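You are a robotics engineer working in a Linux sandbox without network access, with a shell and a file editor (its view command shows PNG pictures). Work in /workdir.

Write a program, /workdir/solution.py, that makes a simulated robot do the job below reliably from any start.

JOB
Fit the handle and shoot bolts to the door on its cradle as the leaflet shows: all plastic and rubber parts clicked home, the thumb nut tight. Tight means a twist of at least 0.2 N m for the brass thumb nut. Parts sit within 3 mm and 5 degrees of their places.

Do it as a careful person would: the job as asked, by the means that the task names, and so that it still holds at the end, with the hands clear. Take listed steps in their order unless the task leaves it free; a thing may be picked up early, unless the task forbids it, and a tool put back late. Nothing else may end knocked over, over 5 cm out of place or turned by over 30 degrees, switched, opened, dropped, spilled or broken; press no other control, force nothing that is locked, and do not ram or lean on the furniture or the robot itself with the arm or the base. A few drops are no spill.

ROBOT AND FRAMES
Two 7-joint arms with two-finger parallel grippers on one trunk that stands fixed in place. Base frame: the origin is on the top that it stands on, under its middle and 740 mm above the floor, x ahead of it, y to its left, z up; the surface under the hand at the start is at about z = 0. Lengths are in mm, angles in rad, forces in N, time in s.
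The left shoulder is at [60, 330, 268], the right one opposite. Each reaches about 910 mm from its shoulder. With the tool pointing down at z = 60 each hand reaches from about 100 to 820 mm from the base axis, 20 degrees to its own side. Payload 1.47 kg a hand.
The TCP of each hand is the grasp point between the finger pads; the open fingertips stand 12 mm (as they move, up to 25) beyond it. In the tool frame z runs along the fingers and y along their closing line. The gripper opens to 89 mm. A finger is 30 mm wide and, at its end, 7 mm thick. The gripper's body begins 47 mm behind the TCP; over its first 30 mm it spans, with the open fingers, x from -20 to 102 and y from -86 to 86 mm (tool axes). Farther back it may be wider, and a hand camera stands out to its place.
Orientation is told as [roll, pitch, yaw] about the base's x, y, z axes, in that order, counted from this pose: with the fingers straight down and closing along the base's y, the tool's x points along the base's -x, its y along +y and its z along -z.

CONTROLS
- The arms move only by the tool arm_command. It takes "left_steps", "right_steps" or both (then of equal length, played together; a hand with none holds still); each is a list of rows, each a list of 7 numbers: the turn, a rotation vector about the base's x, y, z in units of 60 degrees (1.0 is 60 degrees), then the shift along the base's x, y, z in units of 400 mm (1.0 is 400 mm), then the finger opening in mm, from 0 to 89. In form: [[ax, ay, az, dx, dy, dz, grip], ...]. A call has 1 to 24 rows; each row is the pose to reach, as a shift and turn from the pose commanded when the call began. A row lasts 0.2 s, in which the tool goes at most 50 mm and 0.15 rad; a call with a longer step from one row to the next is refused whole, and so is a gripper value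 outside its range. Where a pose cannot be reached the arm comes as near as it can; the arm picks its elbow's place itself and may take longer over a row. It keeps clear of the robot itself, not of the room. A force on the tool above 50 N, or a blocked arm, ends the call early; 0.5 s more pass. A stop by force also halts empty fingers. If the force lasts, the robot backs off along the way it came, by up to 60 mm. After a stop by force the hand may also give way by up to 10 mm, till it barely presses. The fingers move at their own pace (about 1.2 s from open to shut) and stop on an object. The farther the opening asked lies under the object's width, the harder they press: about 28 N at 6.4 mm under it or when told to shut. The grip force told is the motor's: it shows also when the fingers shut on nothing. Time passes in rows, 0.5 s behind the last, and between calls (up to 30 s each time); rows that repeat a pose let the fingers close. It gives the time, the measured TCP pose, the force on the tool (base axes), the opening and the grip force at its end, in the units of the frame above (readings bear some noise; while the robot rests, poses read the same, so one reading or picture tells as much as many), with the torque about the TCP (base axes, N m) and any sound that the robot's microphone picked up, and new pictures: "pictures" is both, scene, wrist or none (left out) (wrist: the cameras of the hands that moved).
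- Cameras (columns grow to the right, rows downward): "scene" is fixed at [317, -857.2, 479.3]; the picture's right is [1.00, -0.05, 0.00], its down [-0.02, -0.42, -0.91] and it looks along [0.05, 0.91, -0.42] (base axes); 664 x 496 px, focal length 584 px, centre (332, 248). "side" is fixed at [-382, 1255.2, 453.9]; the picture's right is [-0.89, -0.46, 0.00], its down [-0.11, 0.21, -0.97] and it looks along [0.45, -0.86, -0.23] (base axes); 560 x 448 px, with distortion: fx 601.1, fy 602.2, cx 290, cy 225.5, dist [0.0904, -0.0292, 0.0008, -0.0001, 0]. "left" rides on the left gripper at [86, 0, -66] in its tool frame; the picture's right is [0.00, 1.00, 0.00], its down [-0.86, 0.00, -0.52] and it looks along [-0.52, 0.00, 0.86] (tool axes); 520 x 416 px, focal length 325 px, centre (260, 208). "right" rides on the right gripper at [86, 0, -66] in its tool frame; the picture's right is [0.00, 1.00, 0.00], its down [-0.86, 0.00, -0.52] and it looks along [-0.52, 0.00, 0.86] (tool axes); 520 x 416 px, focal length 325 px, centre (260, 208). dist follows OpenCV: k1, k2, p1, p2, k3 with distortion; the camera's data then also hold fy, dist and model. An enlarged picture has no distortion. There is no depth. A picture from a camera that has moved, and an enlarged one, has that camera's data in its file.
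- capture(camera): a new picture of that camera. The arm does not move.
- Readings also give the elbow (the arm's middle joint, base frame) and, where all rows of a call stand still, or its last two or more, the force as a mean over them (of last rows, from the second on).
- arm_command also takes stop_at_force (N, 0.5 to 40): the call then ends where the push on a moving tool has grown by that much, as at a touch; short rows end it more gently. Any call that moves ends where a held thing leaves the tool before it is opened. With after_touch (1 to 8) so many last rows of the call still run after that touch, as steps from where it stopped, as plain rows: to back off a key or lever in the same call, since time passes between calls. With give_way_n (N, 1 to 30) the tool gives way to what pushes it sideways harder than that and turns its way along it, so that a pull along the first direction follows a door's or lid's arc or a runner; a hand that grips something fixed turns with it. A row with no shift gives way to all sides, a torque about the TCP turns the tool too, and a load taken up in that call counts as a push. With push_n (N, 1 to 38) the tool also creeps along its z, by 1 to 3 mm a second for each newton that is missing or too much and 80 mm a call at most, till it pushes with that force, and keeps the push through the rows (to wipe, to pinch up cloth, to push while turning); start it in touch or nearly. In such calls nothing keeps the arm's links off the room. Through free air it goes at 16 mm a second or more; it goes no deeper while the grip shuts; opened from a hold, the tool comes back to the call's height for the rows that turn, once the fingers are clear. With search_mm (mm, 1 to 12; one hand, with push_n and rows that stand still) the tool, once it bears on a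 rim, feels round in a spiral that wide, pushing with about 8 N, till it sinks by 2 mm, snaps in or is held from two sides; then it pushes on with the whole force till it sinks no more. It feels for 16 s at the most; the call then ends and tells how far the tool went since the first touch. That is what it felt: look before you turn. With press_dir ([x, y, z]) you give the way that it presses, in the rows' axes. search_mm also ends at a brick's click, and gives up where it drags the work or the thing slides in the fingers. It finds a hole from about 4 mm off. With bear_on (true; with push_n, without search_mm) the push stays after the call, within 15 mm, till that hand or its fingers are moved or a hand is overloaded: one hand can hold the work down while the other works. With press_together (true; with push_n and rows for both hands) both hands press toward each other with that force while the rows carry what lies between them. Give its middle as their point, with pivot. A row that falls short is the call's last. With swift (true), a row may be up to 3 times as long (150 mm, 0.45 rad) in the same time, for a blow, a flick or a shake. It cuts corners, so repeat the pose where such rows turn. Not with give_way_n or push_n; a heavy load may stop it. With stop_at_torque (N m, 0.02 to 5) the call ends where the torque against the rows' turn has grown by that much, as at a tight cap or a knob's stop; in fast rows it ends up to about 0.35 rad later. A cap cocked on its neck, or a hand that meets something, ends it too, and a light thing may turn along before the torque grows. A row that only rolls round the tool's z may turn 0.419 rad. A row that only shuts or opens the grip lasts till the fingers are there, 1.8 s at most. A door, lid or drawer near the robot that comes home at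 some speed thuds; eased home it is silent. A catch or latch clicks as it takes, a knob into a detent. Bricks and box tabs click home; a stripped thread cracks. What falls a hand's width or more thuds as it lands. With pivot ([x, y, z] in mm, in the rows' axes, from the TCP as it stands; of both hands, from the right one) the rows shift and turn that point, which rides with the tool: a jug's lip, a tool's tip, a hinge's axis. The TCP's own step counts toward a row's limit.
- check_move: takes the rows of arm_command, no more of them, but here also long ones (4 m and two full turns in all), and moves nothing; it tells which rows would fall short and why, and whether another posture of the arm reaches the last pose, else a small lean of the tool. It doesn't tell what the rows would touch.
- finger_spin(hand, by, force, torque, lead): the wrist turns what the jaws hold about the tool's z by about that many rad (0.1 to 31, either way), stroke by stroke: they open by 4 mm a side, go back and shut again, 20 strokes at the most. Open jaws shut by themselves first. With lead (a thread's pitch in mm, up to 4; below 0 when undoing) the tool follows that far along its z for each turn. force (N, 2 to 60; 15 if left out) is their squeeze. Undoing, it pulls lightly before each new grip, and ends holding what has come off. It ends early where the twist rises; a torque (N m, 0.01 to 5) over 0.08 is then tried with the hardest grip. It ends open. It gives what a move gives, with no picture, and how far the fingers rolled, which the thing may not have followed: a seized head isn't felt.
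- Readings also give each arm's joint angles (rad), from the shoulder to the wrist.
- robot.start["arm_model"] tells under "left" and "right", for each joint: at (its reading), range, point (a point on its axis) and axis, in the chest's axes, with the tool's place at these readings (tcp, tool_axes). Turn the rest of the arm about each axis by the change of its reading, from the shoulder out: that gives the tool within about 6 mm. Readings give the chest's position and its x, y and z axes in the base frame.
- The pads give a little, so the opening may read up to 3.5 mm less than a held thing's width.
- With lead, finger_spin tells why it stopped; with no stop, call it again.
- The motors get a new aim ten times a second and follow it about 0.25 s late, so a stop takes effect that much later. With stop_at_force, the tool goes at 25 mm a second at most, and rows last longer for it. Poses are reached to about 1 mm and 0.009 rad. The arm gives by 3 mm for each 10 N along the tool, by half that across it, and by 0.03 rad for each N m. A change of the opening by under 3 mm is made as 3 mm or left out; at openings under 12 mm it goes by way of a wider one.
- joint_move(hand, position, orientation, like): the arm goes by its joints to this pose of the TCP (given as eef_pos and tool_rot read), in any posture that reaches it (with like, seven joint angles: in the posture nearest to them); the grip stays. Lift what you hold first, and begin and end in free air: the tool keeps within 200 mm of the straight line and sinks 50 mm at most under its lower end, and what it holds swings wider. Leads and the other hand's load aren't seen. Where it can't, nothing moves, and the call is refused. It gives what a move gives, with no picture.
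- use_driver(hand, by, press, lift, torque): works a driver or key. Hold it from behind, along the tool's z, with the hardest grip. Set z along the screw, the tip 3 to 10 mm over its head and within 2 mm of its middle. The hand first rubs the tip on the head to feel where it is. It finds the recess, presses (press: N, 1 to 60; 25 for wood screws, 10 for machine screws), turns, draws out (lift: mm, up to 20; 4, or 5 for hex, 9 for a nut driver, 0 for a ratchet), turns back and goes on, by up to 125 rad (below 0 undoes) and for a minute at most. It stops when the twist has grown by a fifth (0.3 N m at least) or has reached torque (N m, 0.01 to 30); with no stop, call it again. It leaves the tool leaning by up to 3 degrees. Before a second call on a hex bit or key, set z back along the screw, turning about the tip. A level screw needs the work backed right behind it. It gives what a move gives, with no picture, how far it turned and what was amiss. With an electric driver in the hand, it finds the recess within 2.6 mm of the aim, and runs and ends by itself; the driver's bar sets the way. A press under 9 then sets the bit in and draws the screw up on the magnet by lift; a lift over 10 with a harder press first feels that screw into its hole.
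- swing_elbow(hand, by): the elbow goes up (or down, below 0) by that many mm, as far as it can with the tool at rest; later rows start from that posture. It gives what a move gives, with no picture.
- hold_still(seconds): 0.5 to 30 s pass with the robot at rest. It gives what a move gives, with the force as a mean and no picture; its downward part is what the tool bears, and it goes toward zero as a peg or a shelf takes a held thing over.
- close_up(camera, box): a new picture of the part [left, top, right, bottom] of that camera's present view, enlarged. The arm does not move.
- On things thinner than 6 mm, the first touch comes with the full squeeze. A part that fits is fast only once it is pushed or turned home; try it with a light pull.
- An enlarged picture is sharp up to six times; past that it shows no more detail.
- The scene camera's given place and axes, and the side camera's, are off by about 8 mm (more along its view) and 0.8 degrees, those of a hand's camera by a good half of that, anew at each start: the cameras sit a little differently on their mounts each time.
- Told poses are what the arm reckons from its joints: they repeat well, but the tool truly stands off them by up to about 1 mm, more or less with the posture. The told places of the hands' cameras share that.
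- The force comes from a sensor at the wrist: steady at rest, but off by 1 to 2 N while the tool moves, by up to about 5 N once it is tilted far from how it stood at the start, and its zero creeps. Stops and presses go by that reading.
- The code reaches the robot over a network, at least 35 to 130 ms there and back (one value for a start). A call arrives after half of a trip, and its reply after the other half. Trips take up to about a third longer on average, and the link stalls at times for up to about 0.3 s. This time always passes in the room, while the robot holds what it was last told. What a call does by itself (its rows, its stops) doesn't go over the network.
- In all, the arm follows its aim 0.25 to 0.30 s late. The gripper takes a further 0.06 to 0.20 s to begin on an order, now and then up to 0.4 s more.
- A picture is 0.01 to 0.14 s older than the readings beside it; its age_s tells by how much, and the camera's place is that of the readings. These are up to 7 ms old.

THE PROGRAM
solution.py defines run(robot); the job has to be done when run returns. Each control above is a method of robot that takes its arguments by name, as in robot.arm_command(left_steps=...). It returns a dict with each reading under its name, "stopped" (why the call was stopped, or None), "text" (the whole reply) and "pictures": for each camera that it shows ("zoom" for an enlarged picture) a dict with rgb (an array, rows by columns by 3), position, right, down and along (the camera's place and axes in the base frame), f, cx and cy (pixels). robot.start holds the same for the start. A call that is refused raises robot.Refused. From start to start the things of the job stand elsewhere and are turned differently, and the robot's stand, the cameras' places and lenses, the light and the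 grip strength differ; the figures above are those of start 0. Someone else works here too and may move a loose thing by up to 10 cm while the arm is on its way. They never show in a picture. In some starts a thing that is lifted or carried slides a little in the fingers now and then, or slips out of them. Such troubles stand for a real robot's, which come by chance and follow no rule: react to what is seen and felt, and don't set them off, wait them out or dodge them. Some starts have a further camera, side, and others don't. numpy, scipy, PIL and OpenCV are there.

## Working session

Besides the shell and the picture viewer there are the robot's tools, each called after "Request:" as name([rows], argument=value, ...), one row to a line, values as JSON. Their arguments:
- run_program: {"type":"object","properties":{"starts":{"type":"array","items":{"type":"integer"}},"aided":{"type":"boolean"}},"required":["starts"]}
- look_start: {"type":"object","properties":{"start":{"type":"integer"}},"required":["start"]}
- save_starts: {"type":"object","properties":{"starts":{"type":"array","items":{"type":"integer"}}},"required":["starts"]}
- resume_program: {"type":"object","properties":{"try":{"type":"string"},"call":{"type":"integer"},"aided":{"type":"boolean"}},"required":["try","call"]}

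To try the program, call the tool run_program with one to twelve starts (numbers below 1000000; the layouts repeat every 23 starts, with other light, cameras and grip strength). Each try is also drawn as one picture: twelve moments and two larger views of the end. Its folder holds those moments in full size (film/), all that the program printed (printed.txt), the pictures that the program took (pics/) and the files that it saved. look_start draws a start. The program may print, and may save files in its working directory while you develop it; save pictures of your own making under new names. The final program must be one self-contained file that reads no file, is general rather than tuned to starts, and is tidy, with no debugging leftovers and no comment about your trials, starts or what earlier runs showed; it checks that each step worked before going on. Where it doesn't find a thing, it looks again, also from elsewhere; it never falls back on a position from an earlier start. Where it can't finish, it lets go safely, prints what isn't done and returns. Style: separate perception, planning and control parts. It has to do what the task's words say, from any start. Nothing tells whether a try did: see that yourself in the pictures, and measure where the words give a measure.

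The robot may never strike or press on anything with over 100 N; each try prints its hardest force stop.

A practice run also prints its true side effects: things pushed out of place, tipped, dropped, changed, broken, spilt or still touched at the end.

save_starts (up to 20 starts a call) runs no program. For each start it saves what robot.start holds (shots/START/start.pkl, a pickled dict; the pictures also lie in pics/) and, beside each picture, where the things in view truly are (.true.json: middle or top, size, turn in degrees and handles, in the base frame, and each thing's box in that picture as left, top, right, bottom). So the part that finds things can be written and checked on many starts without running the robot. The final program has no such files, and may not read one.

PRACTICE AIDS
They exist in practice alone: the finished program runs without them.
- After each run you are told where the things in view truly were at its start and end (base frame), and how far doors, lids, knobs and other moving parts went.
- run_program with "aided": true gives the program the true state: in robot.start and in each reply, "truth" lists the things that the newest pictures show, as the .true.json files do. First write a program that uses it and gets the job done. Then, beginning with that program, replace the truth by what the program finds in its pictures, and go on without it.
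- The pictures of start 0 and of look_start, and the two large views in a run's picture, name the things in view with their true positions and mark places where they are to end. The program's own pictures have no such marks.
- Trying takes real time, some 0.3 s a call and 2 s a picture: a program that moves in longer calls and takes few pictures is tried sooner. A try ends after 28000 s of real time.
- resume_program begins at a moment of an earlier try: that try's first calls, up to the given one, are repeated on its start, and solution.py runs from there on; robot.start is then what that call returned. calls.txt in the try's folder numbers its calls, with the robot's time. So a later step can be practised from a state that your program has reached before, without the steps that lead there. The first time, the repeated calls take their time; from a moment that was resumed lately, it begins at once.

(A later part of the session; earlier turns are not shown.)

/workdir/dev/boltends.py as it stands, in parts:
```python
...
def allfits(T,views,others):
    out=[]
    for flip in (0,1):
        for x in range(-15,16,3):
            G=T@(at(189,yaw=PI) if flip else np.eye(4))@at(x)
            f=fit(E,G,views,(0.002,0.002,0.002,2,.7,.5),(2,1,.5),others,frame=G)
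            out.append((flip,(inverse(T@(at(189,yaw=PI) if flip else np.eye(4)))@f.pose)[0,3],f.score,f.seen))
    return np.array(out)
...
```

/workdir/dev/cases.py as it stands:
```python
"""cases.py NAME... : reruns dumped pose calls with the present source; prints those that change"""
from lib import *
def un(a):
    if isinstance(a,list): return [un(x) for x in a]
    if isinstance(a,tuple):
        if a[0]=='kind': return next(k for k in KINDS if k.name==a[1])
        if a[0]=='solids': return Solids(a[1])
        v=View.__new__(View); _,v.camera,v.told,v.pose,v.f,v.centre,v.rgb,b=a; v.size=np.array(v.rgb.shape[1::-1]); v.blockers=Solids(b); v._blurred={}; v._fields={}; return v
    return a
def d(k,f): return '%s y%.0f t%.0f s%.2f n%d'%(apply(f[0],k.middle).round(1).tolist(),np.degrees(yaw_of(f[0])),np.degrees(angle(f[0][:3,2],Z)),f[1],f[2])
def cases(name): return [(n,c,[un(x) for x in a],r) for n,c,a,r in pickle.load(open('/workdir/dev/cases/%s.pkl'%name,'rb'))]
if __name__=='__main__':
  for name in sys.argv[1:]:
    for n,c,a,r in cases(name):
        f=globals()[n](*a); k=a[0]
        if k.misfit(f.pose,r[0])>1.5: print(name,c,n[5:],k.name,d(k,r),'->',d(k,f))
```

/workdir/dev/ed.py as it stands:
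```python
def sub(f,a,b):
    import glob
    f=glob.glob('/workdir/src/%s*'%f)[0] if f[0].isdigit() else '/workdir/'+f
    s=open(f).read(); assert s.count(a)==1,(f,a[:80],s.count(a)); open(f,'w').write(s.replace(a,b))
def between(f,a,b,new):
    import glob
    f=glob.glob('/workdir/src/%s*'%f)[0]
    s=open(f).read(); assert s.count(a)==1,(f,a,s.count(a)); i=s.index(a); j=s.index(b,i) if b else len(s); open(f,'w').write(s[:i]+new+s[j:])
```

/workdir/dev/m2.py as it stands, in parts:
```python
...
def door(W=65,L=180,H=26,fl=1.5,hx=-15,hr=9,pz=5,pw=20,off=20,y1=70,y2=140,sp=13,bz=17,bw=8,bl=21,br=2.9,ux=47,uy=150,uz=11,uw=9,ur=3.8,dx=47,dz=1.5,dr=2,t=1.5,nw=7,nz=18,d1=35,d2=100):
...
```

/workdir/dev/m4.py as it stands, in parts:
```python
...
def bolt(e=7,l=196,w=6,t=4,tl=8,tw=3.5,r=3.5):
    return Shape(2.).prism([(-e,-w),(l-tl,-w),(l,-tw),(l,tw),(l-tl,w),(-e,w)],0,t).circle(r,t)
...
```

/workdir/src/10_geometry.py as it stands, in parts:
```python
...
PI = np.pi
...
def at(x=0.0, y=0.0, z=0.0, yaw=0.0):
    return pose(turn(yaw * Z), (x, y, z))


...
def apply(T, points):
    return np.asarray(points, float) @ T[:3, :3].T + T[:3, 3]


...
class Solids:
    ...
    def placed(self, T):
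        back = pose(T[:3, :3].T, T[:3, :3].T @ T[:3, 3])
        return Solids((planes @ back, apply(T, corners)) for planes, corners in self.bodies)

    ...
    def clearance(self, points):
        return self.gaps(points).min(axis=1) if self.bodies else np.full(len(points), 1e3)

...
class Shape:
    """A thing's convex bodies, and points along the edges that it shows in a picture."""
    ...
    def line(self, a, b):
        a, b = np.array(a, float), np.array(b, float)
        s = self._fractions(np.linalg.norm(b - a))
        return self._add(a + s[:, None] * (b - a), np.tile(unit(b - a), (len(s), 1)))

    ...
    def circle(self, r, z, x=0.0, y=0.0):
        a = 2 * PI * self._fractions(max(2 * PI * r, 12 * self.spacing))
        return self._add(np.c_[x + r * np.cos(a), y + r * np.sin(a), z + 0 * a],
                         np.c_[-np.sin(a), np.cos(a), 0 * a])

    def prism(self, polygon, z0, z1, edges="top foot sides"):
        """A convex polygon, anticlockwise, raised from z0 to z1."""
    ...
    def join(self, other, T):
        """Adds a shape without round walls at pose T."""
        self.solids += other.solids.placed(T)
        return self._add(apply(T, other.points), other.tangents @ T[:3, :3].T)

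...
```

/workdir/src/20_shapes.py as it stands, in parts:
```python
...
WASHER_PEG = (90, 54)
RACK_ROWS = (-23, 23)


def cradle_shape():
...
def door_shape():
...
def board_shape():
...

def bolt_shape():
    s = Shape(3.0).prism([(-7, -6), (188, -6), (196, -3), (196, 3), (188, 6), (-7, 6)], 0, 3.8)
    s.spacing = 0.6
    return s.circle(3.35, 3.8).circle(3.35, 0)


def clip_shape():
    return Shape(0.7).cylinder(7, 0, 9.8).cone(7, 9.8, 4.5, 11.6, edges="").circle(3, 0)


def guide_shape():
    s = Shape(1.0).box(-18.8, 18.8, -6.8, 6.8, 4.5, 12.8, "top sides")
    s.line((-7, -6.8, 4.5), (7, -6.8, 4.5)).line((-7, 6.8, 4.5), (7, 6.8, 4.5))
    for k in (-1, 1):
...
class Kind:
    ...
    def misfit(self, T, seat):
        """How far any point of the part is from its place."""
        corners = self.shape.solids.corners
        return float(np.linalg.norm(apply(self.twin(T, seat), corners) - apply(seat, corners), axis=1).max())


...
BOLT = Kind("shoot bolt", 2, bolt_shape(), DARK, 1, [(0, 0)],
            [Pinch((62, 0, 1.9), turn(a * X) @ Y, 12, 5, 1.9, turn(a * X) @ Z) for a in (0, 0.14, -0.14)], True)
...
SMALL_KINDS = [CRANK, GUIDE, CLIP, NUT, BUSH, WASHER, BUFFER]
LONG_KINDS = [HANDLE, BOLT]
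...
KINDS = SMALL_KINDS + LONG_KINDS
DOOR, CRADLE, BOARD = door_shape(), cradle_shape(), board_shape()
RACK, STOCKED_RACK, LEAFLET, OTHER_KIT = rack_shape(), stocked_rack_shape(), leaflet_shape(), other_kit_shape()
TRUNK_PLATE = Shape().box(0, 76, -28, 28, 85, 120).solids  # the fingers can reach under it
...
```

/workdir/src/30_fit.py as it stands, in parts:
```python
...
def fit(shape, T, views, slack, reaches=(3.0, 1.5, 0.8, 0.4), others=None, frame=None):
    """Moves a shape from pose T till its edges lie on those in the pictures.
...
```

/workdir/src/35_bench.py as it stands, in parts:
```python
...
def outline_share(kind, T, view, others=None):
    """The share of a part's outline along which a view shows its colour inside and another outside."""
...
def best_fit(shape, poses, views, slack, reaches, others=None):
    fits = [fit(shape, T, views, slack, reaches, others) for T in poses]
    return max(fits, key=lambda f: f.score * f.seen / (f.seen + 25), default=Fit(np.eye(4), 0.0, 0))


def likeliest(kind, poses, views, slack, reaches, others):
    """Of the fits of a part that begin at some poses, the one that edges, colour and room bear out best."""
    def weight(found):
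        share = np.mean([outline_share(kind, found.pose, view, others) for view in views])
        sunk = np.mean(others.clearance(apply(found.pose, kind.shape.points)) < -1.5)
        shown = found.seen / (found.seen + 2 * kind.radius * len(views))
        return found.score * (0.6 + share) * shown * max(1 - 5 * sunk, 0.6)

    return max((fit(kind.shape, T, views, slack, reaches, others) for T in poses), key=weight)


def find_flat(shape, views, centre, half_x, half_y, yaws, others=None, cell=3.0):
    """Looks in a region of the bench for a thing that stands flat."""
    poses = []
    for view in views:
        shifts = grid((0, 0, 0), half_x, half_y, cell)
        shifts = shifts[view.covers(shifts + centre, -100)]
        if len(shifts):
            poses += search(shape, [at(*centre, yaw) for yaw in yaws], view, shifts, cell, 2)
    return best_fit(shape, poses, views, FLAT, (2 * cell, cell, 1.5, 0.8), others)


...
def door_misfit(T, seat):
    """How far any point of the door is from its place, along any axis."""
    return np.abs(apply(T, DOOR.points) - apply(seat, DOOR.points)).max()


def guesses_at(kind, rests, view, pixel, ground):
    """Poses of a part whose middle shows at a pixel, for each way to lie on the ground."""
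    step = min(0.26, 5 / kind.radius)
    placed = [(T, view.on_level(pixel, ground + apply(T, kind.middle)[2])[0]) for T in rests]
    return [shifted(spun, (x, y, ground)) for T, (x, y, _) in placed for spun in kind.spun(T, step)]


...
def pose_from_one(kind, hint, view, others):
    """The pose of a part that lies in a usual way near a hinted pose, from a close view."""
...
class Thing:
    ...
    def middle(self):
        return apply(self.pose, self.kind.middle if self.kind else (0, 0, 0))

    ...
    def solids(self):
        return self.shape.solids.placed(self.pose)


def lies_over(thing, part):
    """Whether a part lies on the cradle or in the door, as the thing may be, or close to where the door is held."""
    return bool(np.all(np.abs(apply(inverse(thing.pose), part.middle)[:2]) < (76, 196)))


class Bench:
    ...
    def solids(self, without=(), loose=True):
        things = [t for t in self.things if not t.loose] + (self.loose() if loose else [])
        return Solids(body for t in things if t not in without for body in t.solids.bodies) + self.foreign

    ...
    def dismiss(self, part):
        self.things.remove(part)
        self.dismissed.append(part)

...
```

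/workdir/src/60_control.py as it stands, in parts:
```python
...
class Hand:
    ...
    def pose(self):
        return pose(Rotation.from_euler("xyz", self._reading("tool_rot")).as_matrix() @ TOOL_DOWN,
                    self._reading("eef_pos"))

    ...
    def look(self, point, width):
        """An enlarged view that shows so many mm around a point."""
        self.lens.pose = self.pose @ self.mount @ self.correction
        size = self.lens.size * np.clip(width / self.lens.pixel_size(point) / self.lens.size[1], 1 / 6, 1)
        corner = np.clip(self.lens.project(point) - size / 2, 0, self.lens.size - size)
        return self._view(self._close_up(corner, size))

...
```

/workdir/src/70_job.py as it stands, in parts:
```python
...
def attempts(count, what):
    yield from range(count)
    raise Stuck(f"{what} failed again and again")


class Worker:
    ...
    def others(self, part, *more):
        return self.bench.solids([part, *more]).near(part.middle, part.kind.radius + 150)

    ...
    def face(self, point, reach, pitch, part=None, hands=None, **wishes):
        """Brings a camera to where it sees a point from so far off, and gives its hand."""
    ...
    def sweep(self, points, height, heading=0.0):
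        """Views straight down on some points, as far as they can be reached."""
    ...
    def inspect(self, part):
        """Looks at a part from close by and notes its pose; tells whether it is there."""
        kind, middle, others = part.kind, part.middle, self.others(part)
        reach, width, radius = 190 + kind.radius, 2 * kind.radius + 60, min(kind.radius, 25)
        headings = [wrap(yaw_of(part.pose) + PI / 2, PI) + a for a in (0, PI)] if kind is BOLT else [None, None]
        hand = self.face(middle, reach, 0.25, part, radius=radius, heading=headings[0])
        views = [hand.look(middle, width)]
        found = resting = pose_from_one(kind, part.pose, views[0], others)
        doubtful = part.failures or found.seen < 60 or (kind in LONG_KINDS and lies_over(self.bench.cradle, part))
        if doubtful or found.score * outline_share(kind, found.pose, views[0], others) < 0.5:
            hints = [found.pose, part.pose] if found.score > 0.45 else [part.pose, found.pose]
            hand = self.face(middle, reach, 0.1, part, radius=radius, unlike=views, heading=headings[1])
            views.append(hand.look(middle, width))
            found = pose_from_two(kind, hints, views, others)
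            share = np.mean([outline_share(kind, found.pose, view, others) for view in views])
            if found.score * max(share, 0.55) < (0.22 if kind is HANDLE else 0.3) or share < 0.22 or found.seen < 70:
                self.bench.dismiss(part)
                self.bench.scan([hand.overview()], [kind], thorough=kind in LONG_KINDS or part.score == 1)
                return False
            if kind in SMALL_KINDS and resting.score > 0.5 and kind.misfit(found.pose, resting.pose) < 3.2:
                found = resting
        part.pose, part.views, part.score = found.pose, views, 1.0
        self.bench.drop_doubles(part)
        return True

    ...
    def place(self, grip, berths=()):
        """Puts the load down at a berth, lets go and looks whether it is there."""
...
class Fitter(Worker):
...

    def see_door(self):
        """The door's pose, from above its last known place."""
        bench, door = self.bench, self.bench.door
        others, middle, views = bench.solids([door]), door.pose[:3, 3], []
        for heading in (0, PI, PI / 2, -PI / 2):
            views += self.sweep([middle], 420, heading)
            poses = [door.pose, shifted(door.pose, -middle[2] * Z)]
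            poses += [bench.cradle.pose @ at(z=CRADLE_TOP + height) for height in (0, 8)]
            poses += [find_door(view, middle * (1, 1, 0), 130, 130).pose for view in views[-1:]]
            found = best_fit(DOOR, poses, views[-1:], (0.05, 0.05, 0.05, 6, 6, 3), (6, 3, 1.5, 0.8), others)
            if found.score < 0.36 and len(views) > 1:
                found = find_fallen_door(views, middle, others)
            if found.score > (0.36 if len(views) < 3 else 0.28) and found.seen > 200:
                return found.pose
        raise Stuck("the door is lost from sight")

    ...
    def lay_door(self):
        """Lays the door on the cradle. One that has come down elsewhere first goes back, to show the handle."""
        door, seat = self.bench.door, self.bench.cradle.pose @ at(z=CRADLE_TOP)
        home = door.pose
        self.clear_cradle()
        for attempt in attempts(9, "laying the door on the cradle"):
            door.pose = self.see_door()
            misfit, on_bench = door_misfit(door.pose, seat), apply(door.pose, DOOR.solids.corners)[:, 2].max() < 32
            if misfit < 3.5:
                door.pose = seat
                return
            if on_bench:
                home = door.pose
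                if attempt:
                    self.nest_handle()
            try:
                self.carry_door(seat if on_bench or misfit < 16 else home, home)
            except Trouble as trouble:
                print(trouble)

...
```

```bash
cd /workdir/dev && cat > t10.py <<'EOF'
from boltends import *
import cases as C
cs=[c for c in cases('b_40_41') if c[0]!='door']
old=C.likeliest
def lk(kind, poses, views, slack, reaches, others):
    for T in poses:
        f=fit(kind.shape,T,views,slack,reaches,others)
        share=np.mean([outline_share(kind,f.pose,v,others) for v in views]); sunk=np.mean(others.clearance(apply(f.pose,kind.shape.points))<-1.5)
        A=allfits(f.pose,views,others); b=A[A[:,2].argmax()]
        print('   ',f.pose[:3,3].round(1),d(kind,f),'share %.2f sunk %.2f'%(share,sunk),'ends',b.round(2))
    return old(kind,poses,views,slack,reaches,others)
pose_from_one.__globals__['likeliest']=lk
for i in (3,5,13):
    n,c,a,r=cs[i]; print(n,c,d(BOLT,r)); globals()[n](*a)
EOF
python t10.py; grep -n "best_fit" ../runs/040_start41/out.txt | head -8 | cut -c1-200;  wc -l /tmp/boltdump.log
```

```text
pose_from_one 313 [304.5, -66.0, 8.9] y-14 t0 s0.68 n232
    [212.6 -45.9  17. ] [304.3, -68.9, 18.7] y-14 t0 s0.58 n251 share 0.88 sunk 0.00 ends [  0.     3.43   0.59 107.  ]
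    [404.5 -90.7   7. ] [312.7, -68.1, 8.9] y166 t0 s0.62 n233 share 0.89 sunk 0.02 ends [  1.    -7.64   0.46 107.  ]
    [212.8 -43.3   7. ] [304.5, -66.0, 8.9] y-14 t0 s0.68 n232 share 0.98 sunk 0.01 ends [  0.     0.68   0.43 107.  ]
    [381.9 -85.2   7. ] [290.2, -62.5, 8.8] y166 t0 s0.59 n233 share 0.87 sunk 0.02 ends [  1.    15.36   0.43 107.  ]
    [398.4 -92.2  17. ] [306.7, -69.4, 18.8] y166 t0 s0.58 n251 share 0.95 sunk 0.00 ends [  1.     0.44   0.58 107.  ]
    [212.7 -46.1  17. ] [304.4, -69.0, 18.8] y-14 t0 s0.57 n251 share 0.88 sunk 0.00 ends [  0.     3.32   0.57 107.  ]
    [235.3 -51.7  17. ] [327.0, -74.5, 18.8] y-14 t0 s0.52 n251 share 0.80 sunk 0.00 ends [  1.    15.79   0.35 107.  ]
pose_from_two 317 [302.5, -69.1, 19.5] y166 t19 s0.58 n502
    [213.9 -43.9   7.5] [304.8, -68.5, 15.5] y-15 t13 s0.50 n474 share 0.66 sunk 0.01 ends [  0.     0.85   0.31 203.  ]
    [213.4 -43.6   7.1] [304.2, -68.4, 15.3] y-15 t13 s0.49 n471 share 0.64 sunk 0.01 ends [  0.     0.13   0.31 204.  ]
    [217.6 -48.   18.6] [309.7, -69.0, 13.9] y-13 t19 s0.48 n476 share 0.64 sunk 0.05 ends [  0.    -1.05   0.37 200.  ]
    [209.5 -32.8 -26. ] [295.5, -61.7, 0.4] y-18 t23 s0.37 n245 share 0.57 sunk 0.06 ends [  0.    13.42   0.35 134.  ]
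    [398.3 -93.3  18.3] [308.9, -66.1, 4.5] y163 t12 s0.40 n247 share 0.47 sunk 0.10 ends [  1.    -0.23   0.47 106.  ]
    [209.3 -48.3  12.3] [301.3, -69.5, 17.0] y-13 t5 s0.47 n492 share 0.69 sunk 0.01 ends [  0.     4.17   0.5  214.  ]
    [415.  -81.3 -30.6] [325.4, -67.5, -4.0] y171 t20 s0.29 n234 share 0.55 sunk 0.06 ends [  0.    15.02   0.32 160.  ]
    [399.5 -94.8  12.4] [308.1, -71.0, 17.1] y165 t7 s0.39 n494 share 0.64 sunk 0.01 ends [  1.    -0.08   0.37 214.  ]
    [234.4 -35.2  32.7] [320.8, -71.4, 19.6] y-22 t21 s0.18 n519 share 0.25 sunk 0.04 ends [  0.    -8.47   0.23 176.  ]
    [216.2 -41.   24.4] [306.8, -67.7, 21.9] y-17 t15 s0.29 n499 share 0.51 sunk 0.00 ends [  1.    -0.76   0.27 214.  ]
    [394.4 -91.2  18.2] [302.5, -69.1, 19.5] y166 t19 s0.58 n502 share 0.92 sunk 0.00 ends [  1.     5.13   0.46 203.  ]
    [209.5 -55.8  -2.6] [301.2, -68.7, 16.1] y-8 t15 s0.32 n316 share 0.42 sunk 0.12 ends [  0.     0.56   0.41 105.  ]
    [ 398.3 -108.7    3.6] [317.9, -66.5, 30.1] y152 t17 s0.17 n467 share 0.30 sunk 0.09 ends [  0.    -3.3    0.24 216.  ]
    [ 397.9 -104.4    4.4] [310.1, -71.9, 18.0] y160 t7 s0.26 n466 share 0.45 sunk 0.12 ends [  0.    -5.02   0.27 215.  ]
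pose_from_two 387 [588.7, 16.8, -5.6] y60 t6 s0.61 n502
    [542.3 -62.1  -3. ] [590.1, 19.4, -3.0] y60 t5 s0.57 n502 share 0.99 sunk 0.00 ends [  0.    -0.06   0.4  214.  ]
    [543.9 -61.8   2.9] [590.8, 20.1, -2.6] y60 t175 s0.49 n502 share 0.96 sunk 0.00 ends [  0.    -0.39   0.4  214.  ]
    [541.6 -65.   -9.6] [588.7, 16.8, -5.6] y60 t6 s0.61 n502 share 0.94 sunk 0.00 ends [  0.     0.31   0.4  214.  ]
    [541.  -53.2  17.5] [591.0, 25.9, 4.6] y57 t13 s0.43 n496 share 0.61 sunk 0.00 ends [  0.     0.06   0.35 202.  ]
    [642.1 102.6 -29.3] [593.7, 23.2, -12.3] y-122 t14 s0.28 n499 share 0.43 sunk 0.00 ends [  1.    -5.35   0.29 202.  ]
    [638.1 102.   -5.7] [590.7, 20.2, -4.8] y-120 t4 s0.53 n502 share 0.95 sunk 0.00 ends [  1.    -2.91   0.43 214.  ]
    [552.9 -68.8 -53.4] [591.2, 12.2, -23.2] y64 t22 s0.33 n505 share 0.50 sunk 0.00 ends [  0.     9.4    0.27 226.  ]
    [630.   98.   13.4] [588.1, 15.5, -6.1] y-117 t18 s0.33 n497 share 0.56 sunk 0.00 ends [  1.     2.71   0.29 215.  ]
    [542.1 -61.3  -1.3] [590.1, 20.1, -2.3] y60 t6 s0.53 n502 share 0.93 sunk 0.00 ends [  0.     0.04   0.42 214.  ]
    [638.3  89.6  14.3] [585.9, 14.1, -8.0] y-125 t15 s0.32 n502 share 0.52 sunk 0.00 ends [  1.    -8.99   0.25 225.  ]
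    [556.6 -58.4  25.5] [597.5, 24.9, 7.3] y64 t13 s0.35 n503 share 0.54 sunk 0.00 ends [  0.    -0.75   0.31 215.  ]
    [638.2 103.8  -8.4] [591.4, 21.8, -5.1] y-120 t2 s0.51 n502 share 0.92 sunk 0.00 ends [  1.    -3.62   0.54 214.  ]
    [532.2 -57.9 -46.9] [584.0, 13.4, -12.9] y54 t21 s0.31 n504 share 0.53 sunk 0.00 ends [  0.   -14.67   0.22 234.  ]
    [633.3 113.8 -34.6] [595.7, 31.8, -6.4] y-115 t23 s0.38 n502 share 0.54 sunk 0.00 ends [  1.    -9.97   0.18 202.  ]
79:  > best_fit [271.0 -374.0 0.0 y0.0 t0.0] = Fit([272.8 -375.9 0.0 y0.1 t0.0] s0.49 n3600) f042_best_fit f043_best_fit
80:  > best_fit [542.0 -347.9 0.0 y0.0 t0.0] = Fit([544.4 -346.9 -0.0 y1.1 t0.0] s0.83 n225) f044_best_fit f045_best_fit
81:  > best_fit [452.0 208.1 0.0 y-6.9 t0.0] = Fit([524.7 435.4 0.0 y-4.3 t0.0] s0.25 n66) f046_best_fit f047_best_fit
82:  > best_fit [311.8 176.1 0.0 y0.0 t0.0] = Fit([312.1 175.4 -0.1 y0.0 t0.0] s0.56 n448) f048_best_fit f049_best_fit
83:  > best_fit [241.8 -602.9 0.0 y-2.9 t0.0] = Fit([335.0 -711.1 0.1 y0.5 t0.0] s0.51 n911) f050_best_fit f051_best_fit
84:  > best_fit [297.0 -89.9 0.0 y-14.3 t0.0] = Fit([297.8 -90.6 -0.0 y-13.9 t0.0] s0.56 n1243) f052_best_fit f053_best_fit
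210:  > best_fit [450.6 -377.0 0.0 y0.2 t0.0] = Fit([448.4 -375.2 0.4 y-0.0 t0.8] s0.71 n641) f079_best_fit
237:  > best_fit [273.0 -376.3 59.0 y0.1 t0.0] = Fit([273.0 -377.0 54.7 y0.1 t1.3] s0.65 n641) f085_best_fit
17 /tmp/boltdump.log
```

```bash
cd /workdir && python dev/v.py 40 41 0 100 1 | cut -c1-200 | grep -v "^  scan" | head -64; for d in runs/0{30,31,33,37,39,40}_start*; do echo -n "$(basename $d) "; grep "mount" $d/out.txt | sed 's/.*spread//' | tr '\n' ' '; grep "seat shift" $d/out.txt | sed 's/.*\[//; s/\]//' | awk '{r=sqrt($1*$1+$2*$2); s+=r; n++; if(r>m)m=r} END{if(n) printf("seat shift mean %.1f max %.1f n %d\n", s/n, m, n); else print ""}'; done
```

```text
  > find_door Fit([444.3 -377.8 1.3 y0.8 t0.2] s0.55 n712) f001
18 == calibrate right [444.3 -377.8 1.3 y0.8 t0.2]
  > find_door Fit([443.5 -375.2 -2.9 y0.4 t0.4] s0.67 n729) f002
  > find_door Fit([453.7 -370.4 -1.8 y0.6 t0.6] s0.66 n740) f003
  > find_door Fit([450.5 -379.0 -3.8 y0.5 t0.8] s0.68 n676) f004
  > find_door Fit([447.1 -379.0 -5.2 y0.1 t0.9] s0.52 n730) f005
  > fit Fit([449.2 -374.4 -0.0 y-0.3 t0.0] s0.66 n721) f006
  > fit Fit([449.0 -374.2 0.4 y-0.3 t0.0] s0.65 n729) f007
  > fit Fit([449.2 -374.0 -0.2 y-0.2 t0.1] s0.67 n656) f008
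  > fit Fit([449.0 -374.4 -0.4 y-0.3 t0.0] s0.52 n727) f009
  > fit Fit([449.2 -374.3 0.0 y-0.2 t0.0] s0.66 n720) f010
  > fit Fit([449.0 -374.2 0.3 y-0.2 t0.0] s0.64 n736) f011
  > fit Fit([449.2 -374.0 -0.2 y-0.1 t0.1] s0.67 n656) f012
  > fit Fit([448.9 -374.3 -0.4 y-0.2 t0.0] s0.52 n727) f013
  > fit Fit([449.1 -374.3 0.0 y-0.1 t0.0] s0.66 n722) f014
  > fit Fit([449.0 -374.2 0.3 y-0.1 t0.0] s0.64 n736) f015
  > fit Fit([449.1 -374.1 -0.2 y0.0 t0.1] s0.67 n656) f016
  > fit Fit([448.9 -374.3 -0.4 y-0.1 t0.0] s0.52 n727) f017
  > fit Fit([449.1 -374.3 0.0 y-0.0 t0.0] s0.66 n723) f018
  > fit Fit([449.1 -374.2 0.3 y-0.1 t0.0] s0.63 n736) f019
  > fit Fit([449.1 -374.1 -0.2 y0.1 t0.1] s0.67 n656) f020
  > fit Fit([448.9 -374.3 -0.4 y-0.0 t0.0] s0.52 n727) f021
30   mount [-0.22  0.29  0.6 ] [ 2.03  3.75 -1.09] [449.0 -374.2 0.0 y0.0 t0.0] spread 0.31
30   < calibrate [449.0 -374.2 0.0 y0.0 t0.0] 1.7s
52 == calibrate left [449.0 -374.2 0.0 y0.0 t0.0]
  > find_door Fit([448.3 -379.3 -0.5 y0.2 t0.3] s0.69 n442) f022
  > find_door Fit([453.7 -376.2 -0.7 y0.3 t0.1] s0.74 n467) f023
  > find_door Fit([451.9 -374.0 -1.0 y0.3 t0.3] s0.66 n710) f024
  > find_door Fit([447.6 -377.9 -0.8 y0.2 t0.1] s0.69 n465) f025
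  > fit Fit([450.7 -377.0 0.0 y0.3 t0.0] s0.69 n447) f026
  > fit Fit([450.8 -376.9 -0.2 y0.3 t0.0] s0.75 n411) f027
  > fit Fit([450.8 -376.9 0.1 y0.3 t0.1] s0.66 n709) f028
  > fit Fit([450.8 -376.8 -0.0 y0.3 t0.0] s0.69 n460) f029
  > fit Fit([450.6 -377.0 0.0 y0.2 t0.0] s0.69 n447) f030
  > fit Fit([450.6 -376.9 -0.2 y0.3 t0.0] s0.75 n411) f031
  > fit Fit([450.7 -376.9 0.1 y0.3 t0.1] s0.66 n709) f032
  > fit Fit([450.7 -376.9 -0.0 y0.3 t0.0] s0.69 n460) f033
  > fit Fit([450.5 -377.0 0.0 y0.2 t0.0] s0.69 n447) f034
  > fit Fit([450.6 -376.9 -0.2 y0.2 t0.0] s0.75 n411) f035
  > fit Fit([450.6 -376.9 0.1 y0.3 t0.1] s0.66 n709) f036
  > fit Fit([450.7 -376.9 0.0 y0.2 t0.0] s0.69 n460) f037
  > fit Fit([450.5 -377.0 0.0 y0.2 t0.0] s0.69 n447) f038
  > fit Fit([450.6 -377.0 -0.2 y0.2 t0.0] s0.75 n411) f039
  > fit Fit([450.6 -377.0 0.1 y0.2 t0.1] s0.66 n709) f040
  > fit Fit([450.6 -376.9 0.0 y0.2 t0.0] s0.69 n460) f041
80   mount [ 0.06 -0.15 -0.  ] [-2.23  1.35 -0.42] [450.6 -377.0 0.0 y0.2 t0.0] spread 0.14
80   < calibrate [450.6 -377.0 0.0 y0.2 t0.0] 1.7s
  > best_fit Fit([272.8 -375.9 0.0 y0.1 t0.0] s0.49 n3600) f042 f043
  > best_fit Fit([544.4 -346.9 -0.0 y1.1 t0.0] s0.83 n225) f044 f045
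  > best_fit Fit([524.7 435.4 0.0 y-4.3 t0.0] s0.25 n66) f046 f047
  > best_fit Fit([312.1 175.4 -0.1 y0.0 t0.0] s0.56 n448) f048 f049
  > best_fit Fit([335.0 -711.1 0.1 y0.5 t0.0] s0.51 n911) f050 f051
  > best_fit Fit([297.8 -90.6 -0.0 y-13.9 t0.0] s0.56 n1243) f052 f053
80 done: look at the bench
80 == clear_cradle
030_start16  0.45  0.20 seat shift mean 0.8 max 1.5 n 39
030_start17  0.35  inf  0.15 seat shift mean 1.3 max 2.6 n 41
030_start3  0.47  0.32 seat shift mean 1.1 max 2.3 n 41
030_start5  0.33  0.22 seat shift mean 1.1 max 2.8 n 41
030_start6  0.94  0.37 seat shift mean 1.5 max 3.4 n 44
030_start8  0.27  0.22 seat shift mean 1.2 max 2.8 n 40
031_start11 
031_start14  0.79  0.35 seat shift mean 1.1 max 3.0 n 45
031_start18  0.29  0.36 seat shift mean 1.3 max 2.3 n 41
031_start19  0.44  0.21 seat shift mean 0.8 max 2.1 n 43
031_start23  0.44  0.48 seat shift mean 1.4 max 3.2 n 40
031_start9  0.30  0.33 seat shift mean 1.5 max 3.1 n 32
033_start11  0.37  0.35 seat shift mean 2.0 max 3.4 n 41
033_start24  0.20  0.25 seat shift mean 1.5 max 3.4 n 41
033_start25  0.23  0.42 seat shift mean 1.6 max 3.0 n 38
033_start27  0.21  0.24 seat shift mean 0.9 max 2.0 n 40
033_start29  0.66  0.23 seat shift mean 1.0 max 2.3 n 6
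033_start32  0.27  0.19 seat shift mean 1.0 max 1.8 n 43
037_start26  0.52  0.30 seat shift mean 1.2 max 4.4 n 45
037_start28  0.23  0.19 seat shift mean 1.1 max 3.0 n 39
037_start29  0.44  0.24 seat shift mean 1.3 max 2.7 n 40
037_start30  0.32  0.44 seat shift mean 1.5 max 3.0 n 39
037_start31  0.28  0.54 seat shift mean 1.6 max 3.3 n 39
037_start33  0.40  0.33 seat shift mean 1.3 max 1.4 n 3
039_start34  0.31  0.34 seat shift mean 1.4 max 3.5 n 43
039_start35  0.60  0.40 seat shift mean 1.1 max 2.9 n 40
039_start36  0.42  0.34 seat shift mean 1.9 max 4.6 n 46
039_start37  0.29  0.34 seat shift mean 1.3 max 3.4 n 45
039_start38  0.31  0.13 seat shift mean 1.4 max 2.4 n 40
039_start39  0.24  0.23 seat shift mean 1.1 max 2.7 n 40
040_start40  0.31  0.82 seat shift mean 1.5 max 3.5 n 41
040_start41  0.31  0.14 seat shift mean 1.8 max 4.2 n 41
040_start42  0.66  0.39 seat shift mean 0.7 max 0.8 n 2
040_start46  0.39  0.26 seat shift mean 1.6 max 3.4 n 40
040_start47  0.29  0.34 seat shift mean 1.5 max 2.5 n 38
040_start48  0.44  0.30 seat shift mean 1.1 max 2.1 n 40
```

```bash
cd /workdir/dev && cat > e48.py <<'EOF'
from ed import *
sub('20','''def bolt_shape():
    s = Shape(3.0).prism([(-7, -6), (188, -6), (196, -3), (196, 3), (188, 6), (-7, 6)], 0, 3.8)
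    s.spacing = 0.6
    return s.circle(3.35, 3.8).circle(3.35, 0)
''','''def bolt_shape():
    s = Shape(3.0).prism(BOLT_OUTLINE, 0, 3.8)
    s.spacing = 0.6
    return s.circle(3.35, 3.8).circle(3.35, 0)


def bolt_ends_shape():
    """The shoot bolt, with only those edges that tell its ends apart."""
    s = Shape(0.6).prism(BOLT_OUTLINE, 0, 3.8, "")
    for z, k in itertools.product((0, 3.8), (0, 2, 3, 4)):
        s.line((*BOLT_OUTLINE[k - 1], z), (*BOLT_OUTLINE[k], z))
    return s.circle(3.35, 3.8).circle(3.35, 0)
''')
sub('20','''RACK_ROWS = (-23, 23)
''','''RACK_ROWS = (-23, 23)
BOLT_OUTLINE = [(-7, -6), (188, -6), (196, -3), (196, 3), (188, 6), (-7, 6)]
''')
sub('20','''DOOR, CRADLE, BOARD = door_shape(), cradle_shape(), board_shape()
''','''DOOR, CRADLE, BOARD, BOLT_ENDS = door_shape(), cradle_shape(), board_shape(), bolt_ends_shape()
''')
between('35','def likeliest(','def find_flat(','''def with_ends_matched(bolt, views, slack, others):
    """A shoot bolt's fit, slid along its length or turned end for end till the views show its eye and its tip."""
    poses = [bolt.pose @ end @ at(x) for end in (at(), at(2 * BOLT.middle[0], yaw=PI)) for x in range(-16, 17, 4)]
    ends = best_fit(BOLT_ENDS, poses, views, (0.002, 0.002, 0.002, 1.5, 1.5, 0.5), (2.5, 1.2, 0.5), others)
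    found = fit(BOLT.shape, ends.pose, views, slack, (1.2, 0.5), others)
    return found._replace(score=(found.score + ends.score) / 2)


def likeliest(kind, poses, views, slack, reaches, others):
    """Of the fits of a part that begin at some poses, the one that edges, colour and room bear out best."""
    def weight(found):
        share = np.mean([outline_share(kind, found.pose, view, others) for view in views])
        points = apply(found.pose, kind.shape.points)
        sunk = np.mean((others.clearance(points) < -1.5) | (points[:, 2] < -3.5))
        shown = found.seen / (found.seen + 2 * kind.radius * len(views))
        return found.score * (0.6 + share) * shown * max(1 - 5 * sunk, 0.6)

    fits = [fit(kind.shape, T, views, slack, reaches, others) for T in poses]
    if kind is BOLT:
        fits = [with_ends_matched(found, views, slack, others) for found in sorted(fits, key=weight)[-4:]]
    return max(fits, key=weight)


''')
EOF
PYTHONPATH=. python e48.py && cat > t11.py <<'EOF'
from cases import *
import os,time
cv2.setNumThreads(1)
for fn in sorted(glob.glob('/workdir/dev/cases/b_*.pkl'))[int(sys.argv[1])::int(sys.argv[2])]:
    name=os.path.basename(fn)[:-4]; row=[]; t=time.time()
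    for n,c,a,r in cases(name):
        if n in('door','pose_in_hand'): continue
        f=globals()[n](*a); m=BOLT.misfit(f.pose,r[0]); row.append('%.2f>%.2f'%(r[1],f.score))
        if m>1.5: print('   ',name,c,n[5:],d(BOLT,r),'->',d(BOLT,f),'%.1f'%m)
    print(name,' '.join(row),'%.0fs'%(time.time()-t),flush=True)
EOF
wc -l /tmp/boltdump.log; timeout 560 python t11.py 0 1
```

```text
20 /tmp/boltdump.log
b_33_27 0.69>0.71 0.70>0.70 0.72>0.66 0.70>0.74 0.70>0.68 0.75>0.71 23s
b_33_32 0.85>0.82 0.78>0.77 0.78>0.73 0.85>0.81 0.76>0.79 0.78>0.76 21s
b_37_26 0.80>0.75 0.71>0.69 0.72>0.67 0.80>0.77 0.67>0.66 0.72>0.67 37s
b_37_28 0.78>0.77 0.67>0.73 0.73>0.76 0.76>0.74 0.68>0.68 0.74>0.72 32s
b_37_29 0.70>0.75 0.67>0.70 0.67>0.69 0.65>0.71 0.66>0.64 0.68>0.71 0.64>0.67 0.70>0.67 36s
b_37_30 0.70>0.75 0.63>0.65 0.67>0.60 0.69>0.75 0.68>0.71 0.75>0.74 0.67>0.72 0.74>0.68 28s
    b_37_31 343 from_one [180.9, -122.1, 1.9] y-1 t0 s0.63 n251 -> [192.9, -122.4, 2.0] y-1 t0 s0.46 n251 12.0
    b_37_31 345 from_two [180.5, -125.0, 11.6] y-3 t8 s0.41 n502 -> [185.6, -126.3, 17.6] y-1 t2 s0.40 n502 15.0
    b_37_31 377 from_one [182.7, -121.1, 2.0] y-1 t0 s0.68 n251 -> [180.5, -121.1, 2.1] y-1 t0 s0.52 n251 2.2
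    b_37_31 383 from_one [182.8, -124.3, 1.8] y179 t0 s0.70 n171 -> [186.1, -124.4, 1.9] y-1 t0 s0.64 n204 206.3
    b_37_31 385 from_two [183.3, -126.8, 19.9] y-1 t8 s0.49 n455 -> [187.2, -126.9, 20.1] y-1 t8 s0.53 n450 4.0
b_37_31 0.66>0.51 0.63>0.46 0.41>0.40 0.60>0.54 0.67>0.72 0.71>0.71 0.68>0.52 0.70>0.64 0.49>0.53 0.64>0.73 0.73>0.70 46s
b_37_33  0s
b_39_34 0.77>0.76 0.68>0.68 0.72>0.68 0.79>0.78 0.65>0.55 0.72>0.65 0.68>0.74 0.73>0.68 36s
b_39_35 0.76>0.74 0.64>0.62 0.69>0.66 0.76>0.73 0.62>0.62 0.71>0.69 39s
    b_39_36 204 from_one [291.7, 132.8, 8.9] y-6 t0 s0.72 n235 -> [294.5, 129.7, 17.9] y-6 t0 s0.67 n246 10.7
    b_39_36 231 from_one [280.7, -272.6, 72.0] y-90 t0 s0.53 n236 -> [280.7, -269.2, 72.0] y-90 t0 s0.51 n227 3.4
b_39_36 0.76>0.73 0.57>0.59 0.62>0.58 0.72>0.67 0.53>0.51 0.64>0.67 0.64>0.71 0.70>0.65 37s
b_39_37 0.68>0.72 0.65>0.61 0.69>0.60 0.70>0.74 0.78>0.77 0.78>0.74 33s
b_39_38 0.81>0.77 0.73>0.74 0.74>0.71 0.81>0.77 0.65>0.69 0.70>0.70 32s
b_39_39 0.83>0.83 0.73>0.79 0.78>0.79 0.84>0.82 0.75>0.77 0.81>0.78 29s
b_40_40 0.81>0.80 0.67>0.70 0.71>0.73 0.81>0.79 0.55>0.64 0.67>0.65 24s
    b_40_41 313 from_one [304.5, -66.0, 8.9] y-14 t0 s0.68 n232 -> [307.8, -69.5, 18.2] y-14 t0 s0.62 n245 10.9
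    b_40_41 317 from_two [302.5, -69.1, 19.5] y166 t19 s0.58 n502 -> [307.2, -70.2, 19.6] y-14 t19 s0.56 n500 207.8
    b_40_41 347 from_one [236.5, -277.3, 72.0] y88 t180 s0.44 n222 -> [236.6, -273.6, 71.9] y-92 t180 s0.61 n204 207.0
    b_40_41 349 from_two [236.3, -277.1, 72.8] y88 t179 s0.59 n461 -> [236.4, -273.8, 72.6] y-92 t179 s0.63 n457 206.3
    b_40_41 375 from_one [238.9, -280.7, 72.4] y90 t0 s0.44 n215 -> [238.8, -273.1, 72.5] y-90 t0 s0.57 n223 210.9
    b_40_41 377 from_two [238.7, -281.4, 73.0] y90 t2 s0.53 n446 -> [238.6, -273.4, 73.0] y-90 t2 s0.56 n470 211.0
    b_40_41 387 from_two [588.7, 16.8, -5.6] y60 t6 s0.61 n502 -> [589.5, 17.8, -4.7] y60 t4 s0.55 n502 3.0
b_40_41 0.62>0.59 0.70>0.62 0.68>0.60 0.68>0.62 0.71>0.60 0.58>0.56 0.44>0.61 0.59>0.63 0.44>0.57 0.53>0.56 0.69>0.73 0.61>0.55 0.70>0.72 0.73>0.70 0.62>0.64 0.71>0.69 0.65>0.69 0.73>0.72 0.60>0.60 0.70>0.66 0.60>0.61 0.66>0.66 75s
b_40_42  0s
b_40_46 0.83>0.82 0.71>0.74 0.73>0.67 0.83>0.82 0.66>0.71 0.70>0.66 28s
```

```bash
cd /workdir/dev && cat > t12.py <<'EOF'
from cases import *
import os,time
cv2.setNumThreads(1)
for fn in sorted(glob.glob('/workdir/dev/cases/b_*.pkl')):
    name=os.path.basename(fn)[:-4]; row=[]
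    for n,c,a,r in cases(name):
        if n!='door' or r[2,3]<30 or not a[0]: continue
        views,cr,others=a; seat=cr@at(z=52)
        f=fit(CRADLE,cr,views,(0.02,0.02,0.02,4,4,3),(4,2,1,.6),others+DOOR.solids.placed(r))
        C=DOOR.solids.corners
        e=apply(r,C)-apply(seat,C); e2=apply(r,C)-apply(f.pose@at(z=52),C)
        row.append('abs z%.1f..%.1f xy%.1f rel z%.1f..%.1f xy%.1f s%.2f n%d'%(e[:,2].min(),e[:,2].max(),np.abs(e[:,:2]).max(),e2[:,2].min(),e2[:,2].max(),np.abs(e2[:,:2]).max(),f.score,f.seen))
    print(name,'\n        '.join(row),flush=True)
EOF
python t12.py
```

```text
b_30_16 abs z-0.4..-0.0 xy0.4 rel z-0.9..3.1 xy1.0 s0.60 n204
b_30_17 abs z0.0..0.7 xy0.9 rel z-1.6..-0.5 xy0.6 s0.70 n202
b_30_3 abs z-0.5..0.8 xy1.6 rel z-2.2..-0.7 xy1.2 s0.61 n236
b_30_5 abs z-0.3..1.0 xy2.1 rel z0.9..3.4 xy1.6 s0.63 n182
b_30_6 abs z-0.3..0.1 xy1.8 rel z0.0..2.0 xy0.8 s0.61 n214
b_30_8 abs z-0.6..1.0 xy0.1 rel z0.5..4.0 xy1.4 s0.65 n221
b_31_11 
b_31_14 abs z-1.3..0.3 xy1.7 rel z-1.3..1.4 xy0.9 s0.74 n264
b_31_18 abs z-0.3..5.9 xy1.2 rel z-0.7..5.5 xy1.8 s0.63 n174
        abs z-1.0..-0.5 xy0.6 rel z-2.4..-1.5 xy0.9 s0.63 n249
b_31_19 abs z-1.1..0.9 xy2.3 rel z-2.3..1.4 xy1.1 s0.61 n206
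b_31_23 abs z-1.0..1.0 xy1.7 rel z1.2..3.9 xy2.1 s0.62 n218
b_31_9 abs z-1.7..2.0 xy1.9 rel z-3.4..0.2 xy2.2 s0.47 n245
b_33_11 abs z-0.3..0.3 xy2.1 rel z-2.3..-1.0 xy0.8 s0.71 n244
b_33_24 abs z-0.2..1.2 xy0.8 rel z-2.3..-0.5 xy0.8 s0.71 n227
b_33_25 abs z-0.1..1.2 xy2.7 rel z0.5..3.4 xy2.6 s0.55 n212
b_33_27 abs z-0.6..0.3 xy0.5 rel z-2.4..0.1 xy1.0 s0.67 n219
b_33_29 abs z-0.9..0.7 xy1.7 rel z-2.7..-0.5 xy0.9 s0.65 n292
b_33_32 abs z-0.5..0.9 xy0.4 rel z-2.1..-0.4 xy0.6 s0.70 n214
b_37_26 abs z-1.0..0.4 xy1.2 rel z1.6..2.5 xy2.0 s0.61 n191
b_37_28 abs z-1.1..0.9 xy0.7 rel z-0.9..4.1 xy1.0 s0.63 n187
b_37_29 abs z-0.6..0.0 xy1.9 rel z-2.3..-0.4 xy1.1 s0.64 n226
b_37_30 abs z-0.0..1.5 xy1.8 rel z-1.0..1.7 xy0.5 s0.70 n195
b_37_31 abs z-1.5..0.7 xy1.2 rel z-3.8..-0.2 xy1.9 s0.64 n231
b_37_33 
b_39_34 abs z-0.7..-0.2 xy0.4 rel z-2.1..-1.1 xy0.5 s0.69 n235
b_39_35 abs z-0.2..0.2 xy1.5 rel z0.1..2.5 xy1.9 s0.57 n201
b_39_36 abs z-1.7..1.6 xy0.8 rel z-3.1..0.8 xy1.2 s0.52 n238
b_39_37 abs z-1.8..1.6 xy1.8 rel z0.6..5.2 xy1.2 s0.63 n188
b_39_38 abs z-0.7..0.8 xy2.7 rel z-1.2..3.3 xy1.7 s0.53 n219
b_39_39 abs z-0.9..6.5 xy1.4 rel z-1.2..5.4 xy1.5 s0.71 n209
        abs z-1.6..0.4 xy1.3 rel z-1.6..-0.4 xy1.4 s0.61 n236
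b_40_40 abs z-0.9..6.0 xy1.1 rel z-2.0..5.6 xy1.6 s0.53 n166
        abs z-0.7..-0.1 xy0.5 rel z-2.2..-0.5 xy0.6 s0.60 n202
b_40_41 abs z-1.4..6.7 xy1.1 rel z-3.1..5.0 xy0.9 s0.46 n212
        abs z-2.0..2.1 xy1.3 rel z-3.3..1.0 xy1.1 s0.56 n242
b_40_42 abs z-3.5..6.6 xy2.7 rel z-3.0..7.2 xy2.9 s0.61 n227
        abs z-3.9..-0.4 xy2.5 rel z-2.9..0.2 xy0.5 s0.58 n257
        abs z-4.0..0.1 xy3.1 rel z-2.8..0.9 xy0.8 s0.62 n261
        abs z-3.6..-0.5 xy2.1 rel z-3.2..0.3 xy1.3 s0.61 n261
        abs z-3.7..7.1 xy2.9 rel z-1.8..6.9 xy3.3 s0.69 n201
        abs z-3.9..7.2 xy3.1 rel z-2.2..6.4 xy3.3 s0.69 n200
        abs z-3.8..-0.3 xy2.9 rel z-2.6..-1.0 xy0.8 s0.65 n293
        abs z-3.9..-0.3 xy1.7 rel z-3.5..1.1 xy0.8 s0.60 n262
b_40_46 abs z-0.2..0.7 xy1.8 rel z-0.6..0.7 xy0.8 s0.64 n189
b_40_47 abs z-1.2..1.7 xy2.1 rel z-0.1..3.1 xy1.7 s0.59 n221
b_40_48 abs z-0.4..0.8 xy2.2 rel z1.2..4.1 xy1.7 s0.61 n192
```

```bash
cd /workdir/dev && cat > e49.py <<'EOF'
from ed import *
sub('35','''def guesses_at(''','''def door_is_seated(T, seat):
    """Whether the door lies flat between the cradle's tabs. On one of them, an end of it would stand high."""
    return door_misfit(T, seat) < 7 and (apply(T, DOOR.points) - apply(seat, DOOR.points))[:, 2].max() < 4


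def guesses_at(''')
sub('70','''    def see_door(self):
        """The door's pose, from above its last known place."""''','''    def see_door(self, first_heading):
        """The door's pose, from above its last known place."""''')
sub('70','''        for heading in (0, PI, PI / 2, -PI / 2):
            views += self.sweep([middle], 420, heading)''','''        for heading in (0, PI, PI / 2, -PI / 2):
            views += self.sweep([middle], 420, first_heading + heading)''')
sub('70','''            door.pose = self.see_door()
            misfit, on_bench = door_misfit(door.pose, seat), apply(door.pose, DOOR.solids.corners)[:, 2].max() < 32
            if misfit < 3.5:
                door.pose = seat
                return
            if on_bench:''','''            door.pose = self.see_door(attempt // 3 * PI)
            if door_is_seated(door.pose, seat):
                door.pose = seat
                return
            misfit, on_bench = door_misfit(door.pose, seat), apply(door.pose, DOOR.solids.corners)[:, 2].max() < 32
            if on_bench:''')
sub('70','attempts(9, "laying','attempts(12, "laying')
sub('70','''        hand = self.face(middle, reach, 0.25, part, radius=radius, heading=headings[0])
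        views = [hand.look(middle, width)]
''','''        try:
            hand = self.face(middle, reach, 0.25, part, radius=radius, heading=headings[0])
        except Trouble:
            self.bench.dismiss(part)
            raise
        views = [hand.look(middle, width)]
''')
sub('70','''        doubtful = part.failures or found.seen < 60 or (kind in LONG_KINDS and lies_over(self.bench.cradle, part))
        if doubtful or found''','''        may_slant = kind in LONG_KINDS and lies_over(self.bench.cradle, part)
        if may_slant or part.failures or found.seen < 60 or found''')
sub('70','''            hand = self.face(middle, reach, 0.1, part, radius=radius, unlike=views, heading=headings[1])
''','''            self.face(middle, reach, 0.1, part, [hand], radius=radius, unlike=views, heading=headings[1])
''')
sub('70','''            if kind in SMALL_KINDS and resting.score > 0.5 and''','''            if not may_slant and resting.score > 0.5 and''')
EOF
PYTHONPATH=. python e49.py && cd .. && awk 'length>120{print FILENAME": "FNR": "length}' src/*.py; grep -n "def inspect" -A34 src/70_job.py
```

```text
src/70_job.py: 177: 130
164:    def inspect(self, part):
165-        """Looks at a part from close by and notes its pose; tells whether it is there."""
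166-        kind, middle, others = part.kind, part.middle, self.others(part)
167-        reach, width, radius = 190 + kind.radius, 2 * kind.radius + 60, min(kind.radius, 25)
168-        headings = [wrap(yaw_of(part.pose) + PI / 2, PI) + a for a in (0, PI)] if kind is BOLT else [None, None]
169-        try:
170-            hand = self.face(middle, reach, 0.25, part, radius=radius, heading=headings[0])
171-        except Trouble:
172-            self.bench.dismiss(part)
173-            raise
174-        views = [hand.look(middle, width)]
175-        found = resting = pose_from_one(kind, part.pose, views[0], others)
176-        may_slant = kind in LONG_KINDS and lies_over(self.bench.cradle, part)
177-        if may_slant or part.failures or found.seen < 60 or found.score * outline_share(kind, found.pose, views[0], others) < 0.5:
178-            hints = [found.pose, part.pose] if found.score > 0.45 else [part.pose, found.pose]
179-            self.face(middle, reach, 0.1, part, [hand], radius=radius, unlike=views, heading=headings[1])
180-            views.append(hand.look(middle, width))
181-            found = pose_from_two(kind, hints, views, others)
182-            share = np.mean([outline_share(kind, found.pose, view, others) for view in views])
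183-            if found.score * max(share, 0.55) < (0.22 if kind is HANDLE else 0.3) or share < 0.22 or found.seen < 70:
184-                self.bench.dismiss(part)
185-                self.bench.scan([hand.overview()], [kind], thorough=kind in LONG_KINDS or part.score == 1)
186-                return False
187-            if not may_slant and resting.score > 0.5 and kind.misfit(found.pose, resting.pose) < 3.2:
188-                found = resting
189-        part.pose, part.views, part.score = found.pose, views, 1.0
190-        self.bench.drop_doubles(part)
191-        return True
192-
193-    def find(self, kind, near):
194-        """A loose part of a kind, seen from close by. One that is near a point comes first.
195-
196-        Looks at doubtful sightings take turns with views of other places.
197-        """
198-        searches = self.searches(kind)
```

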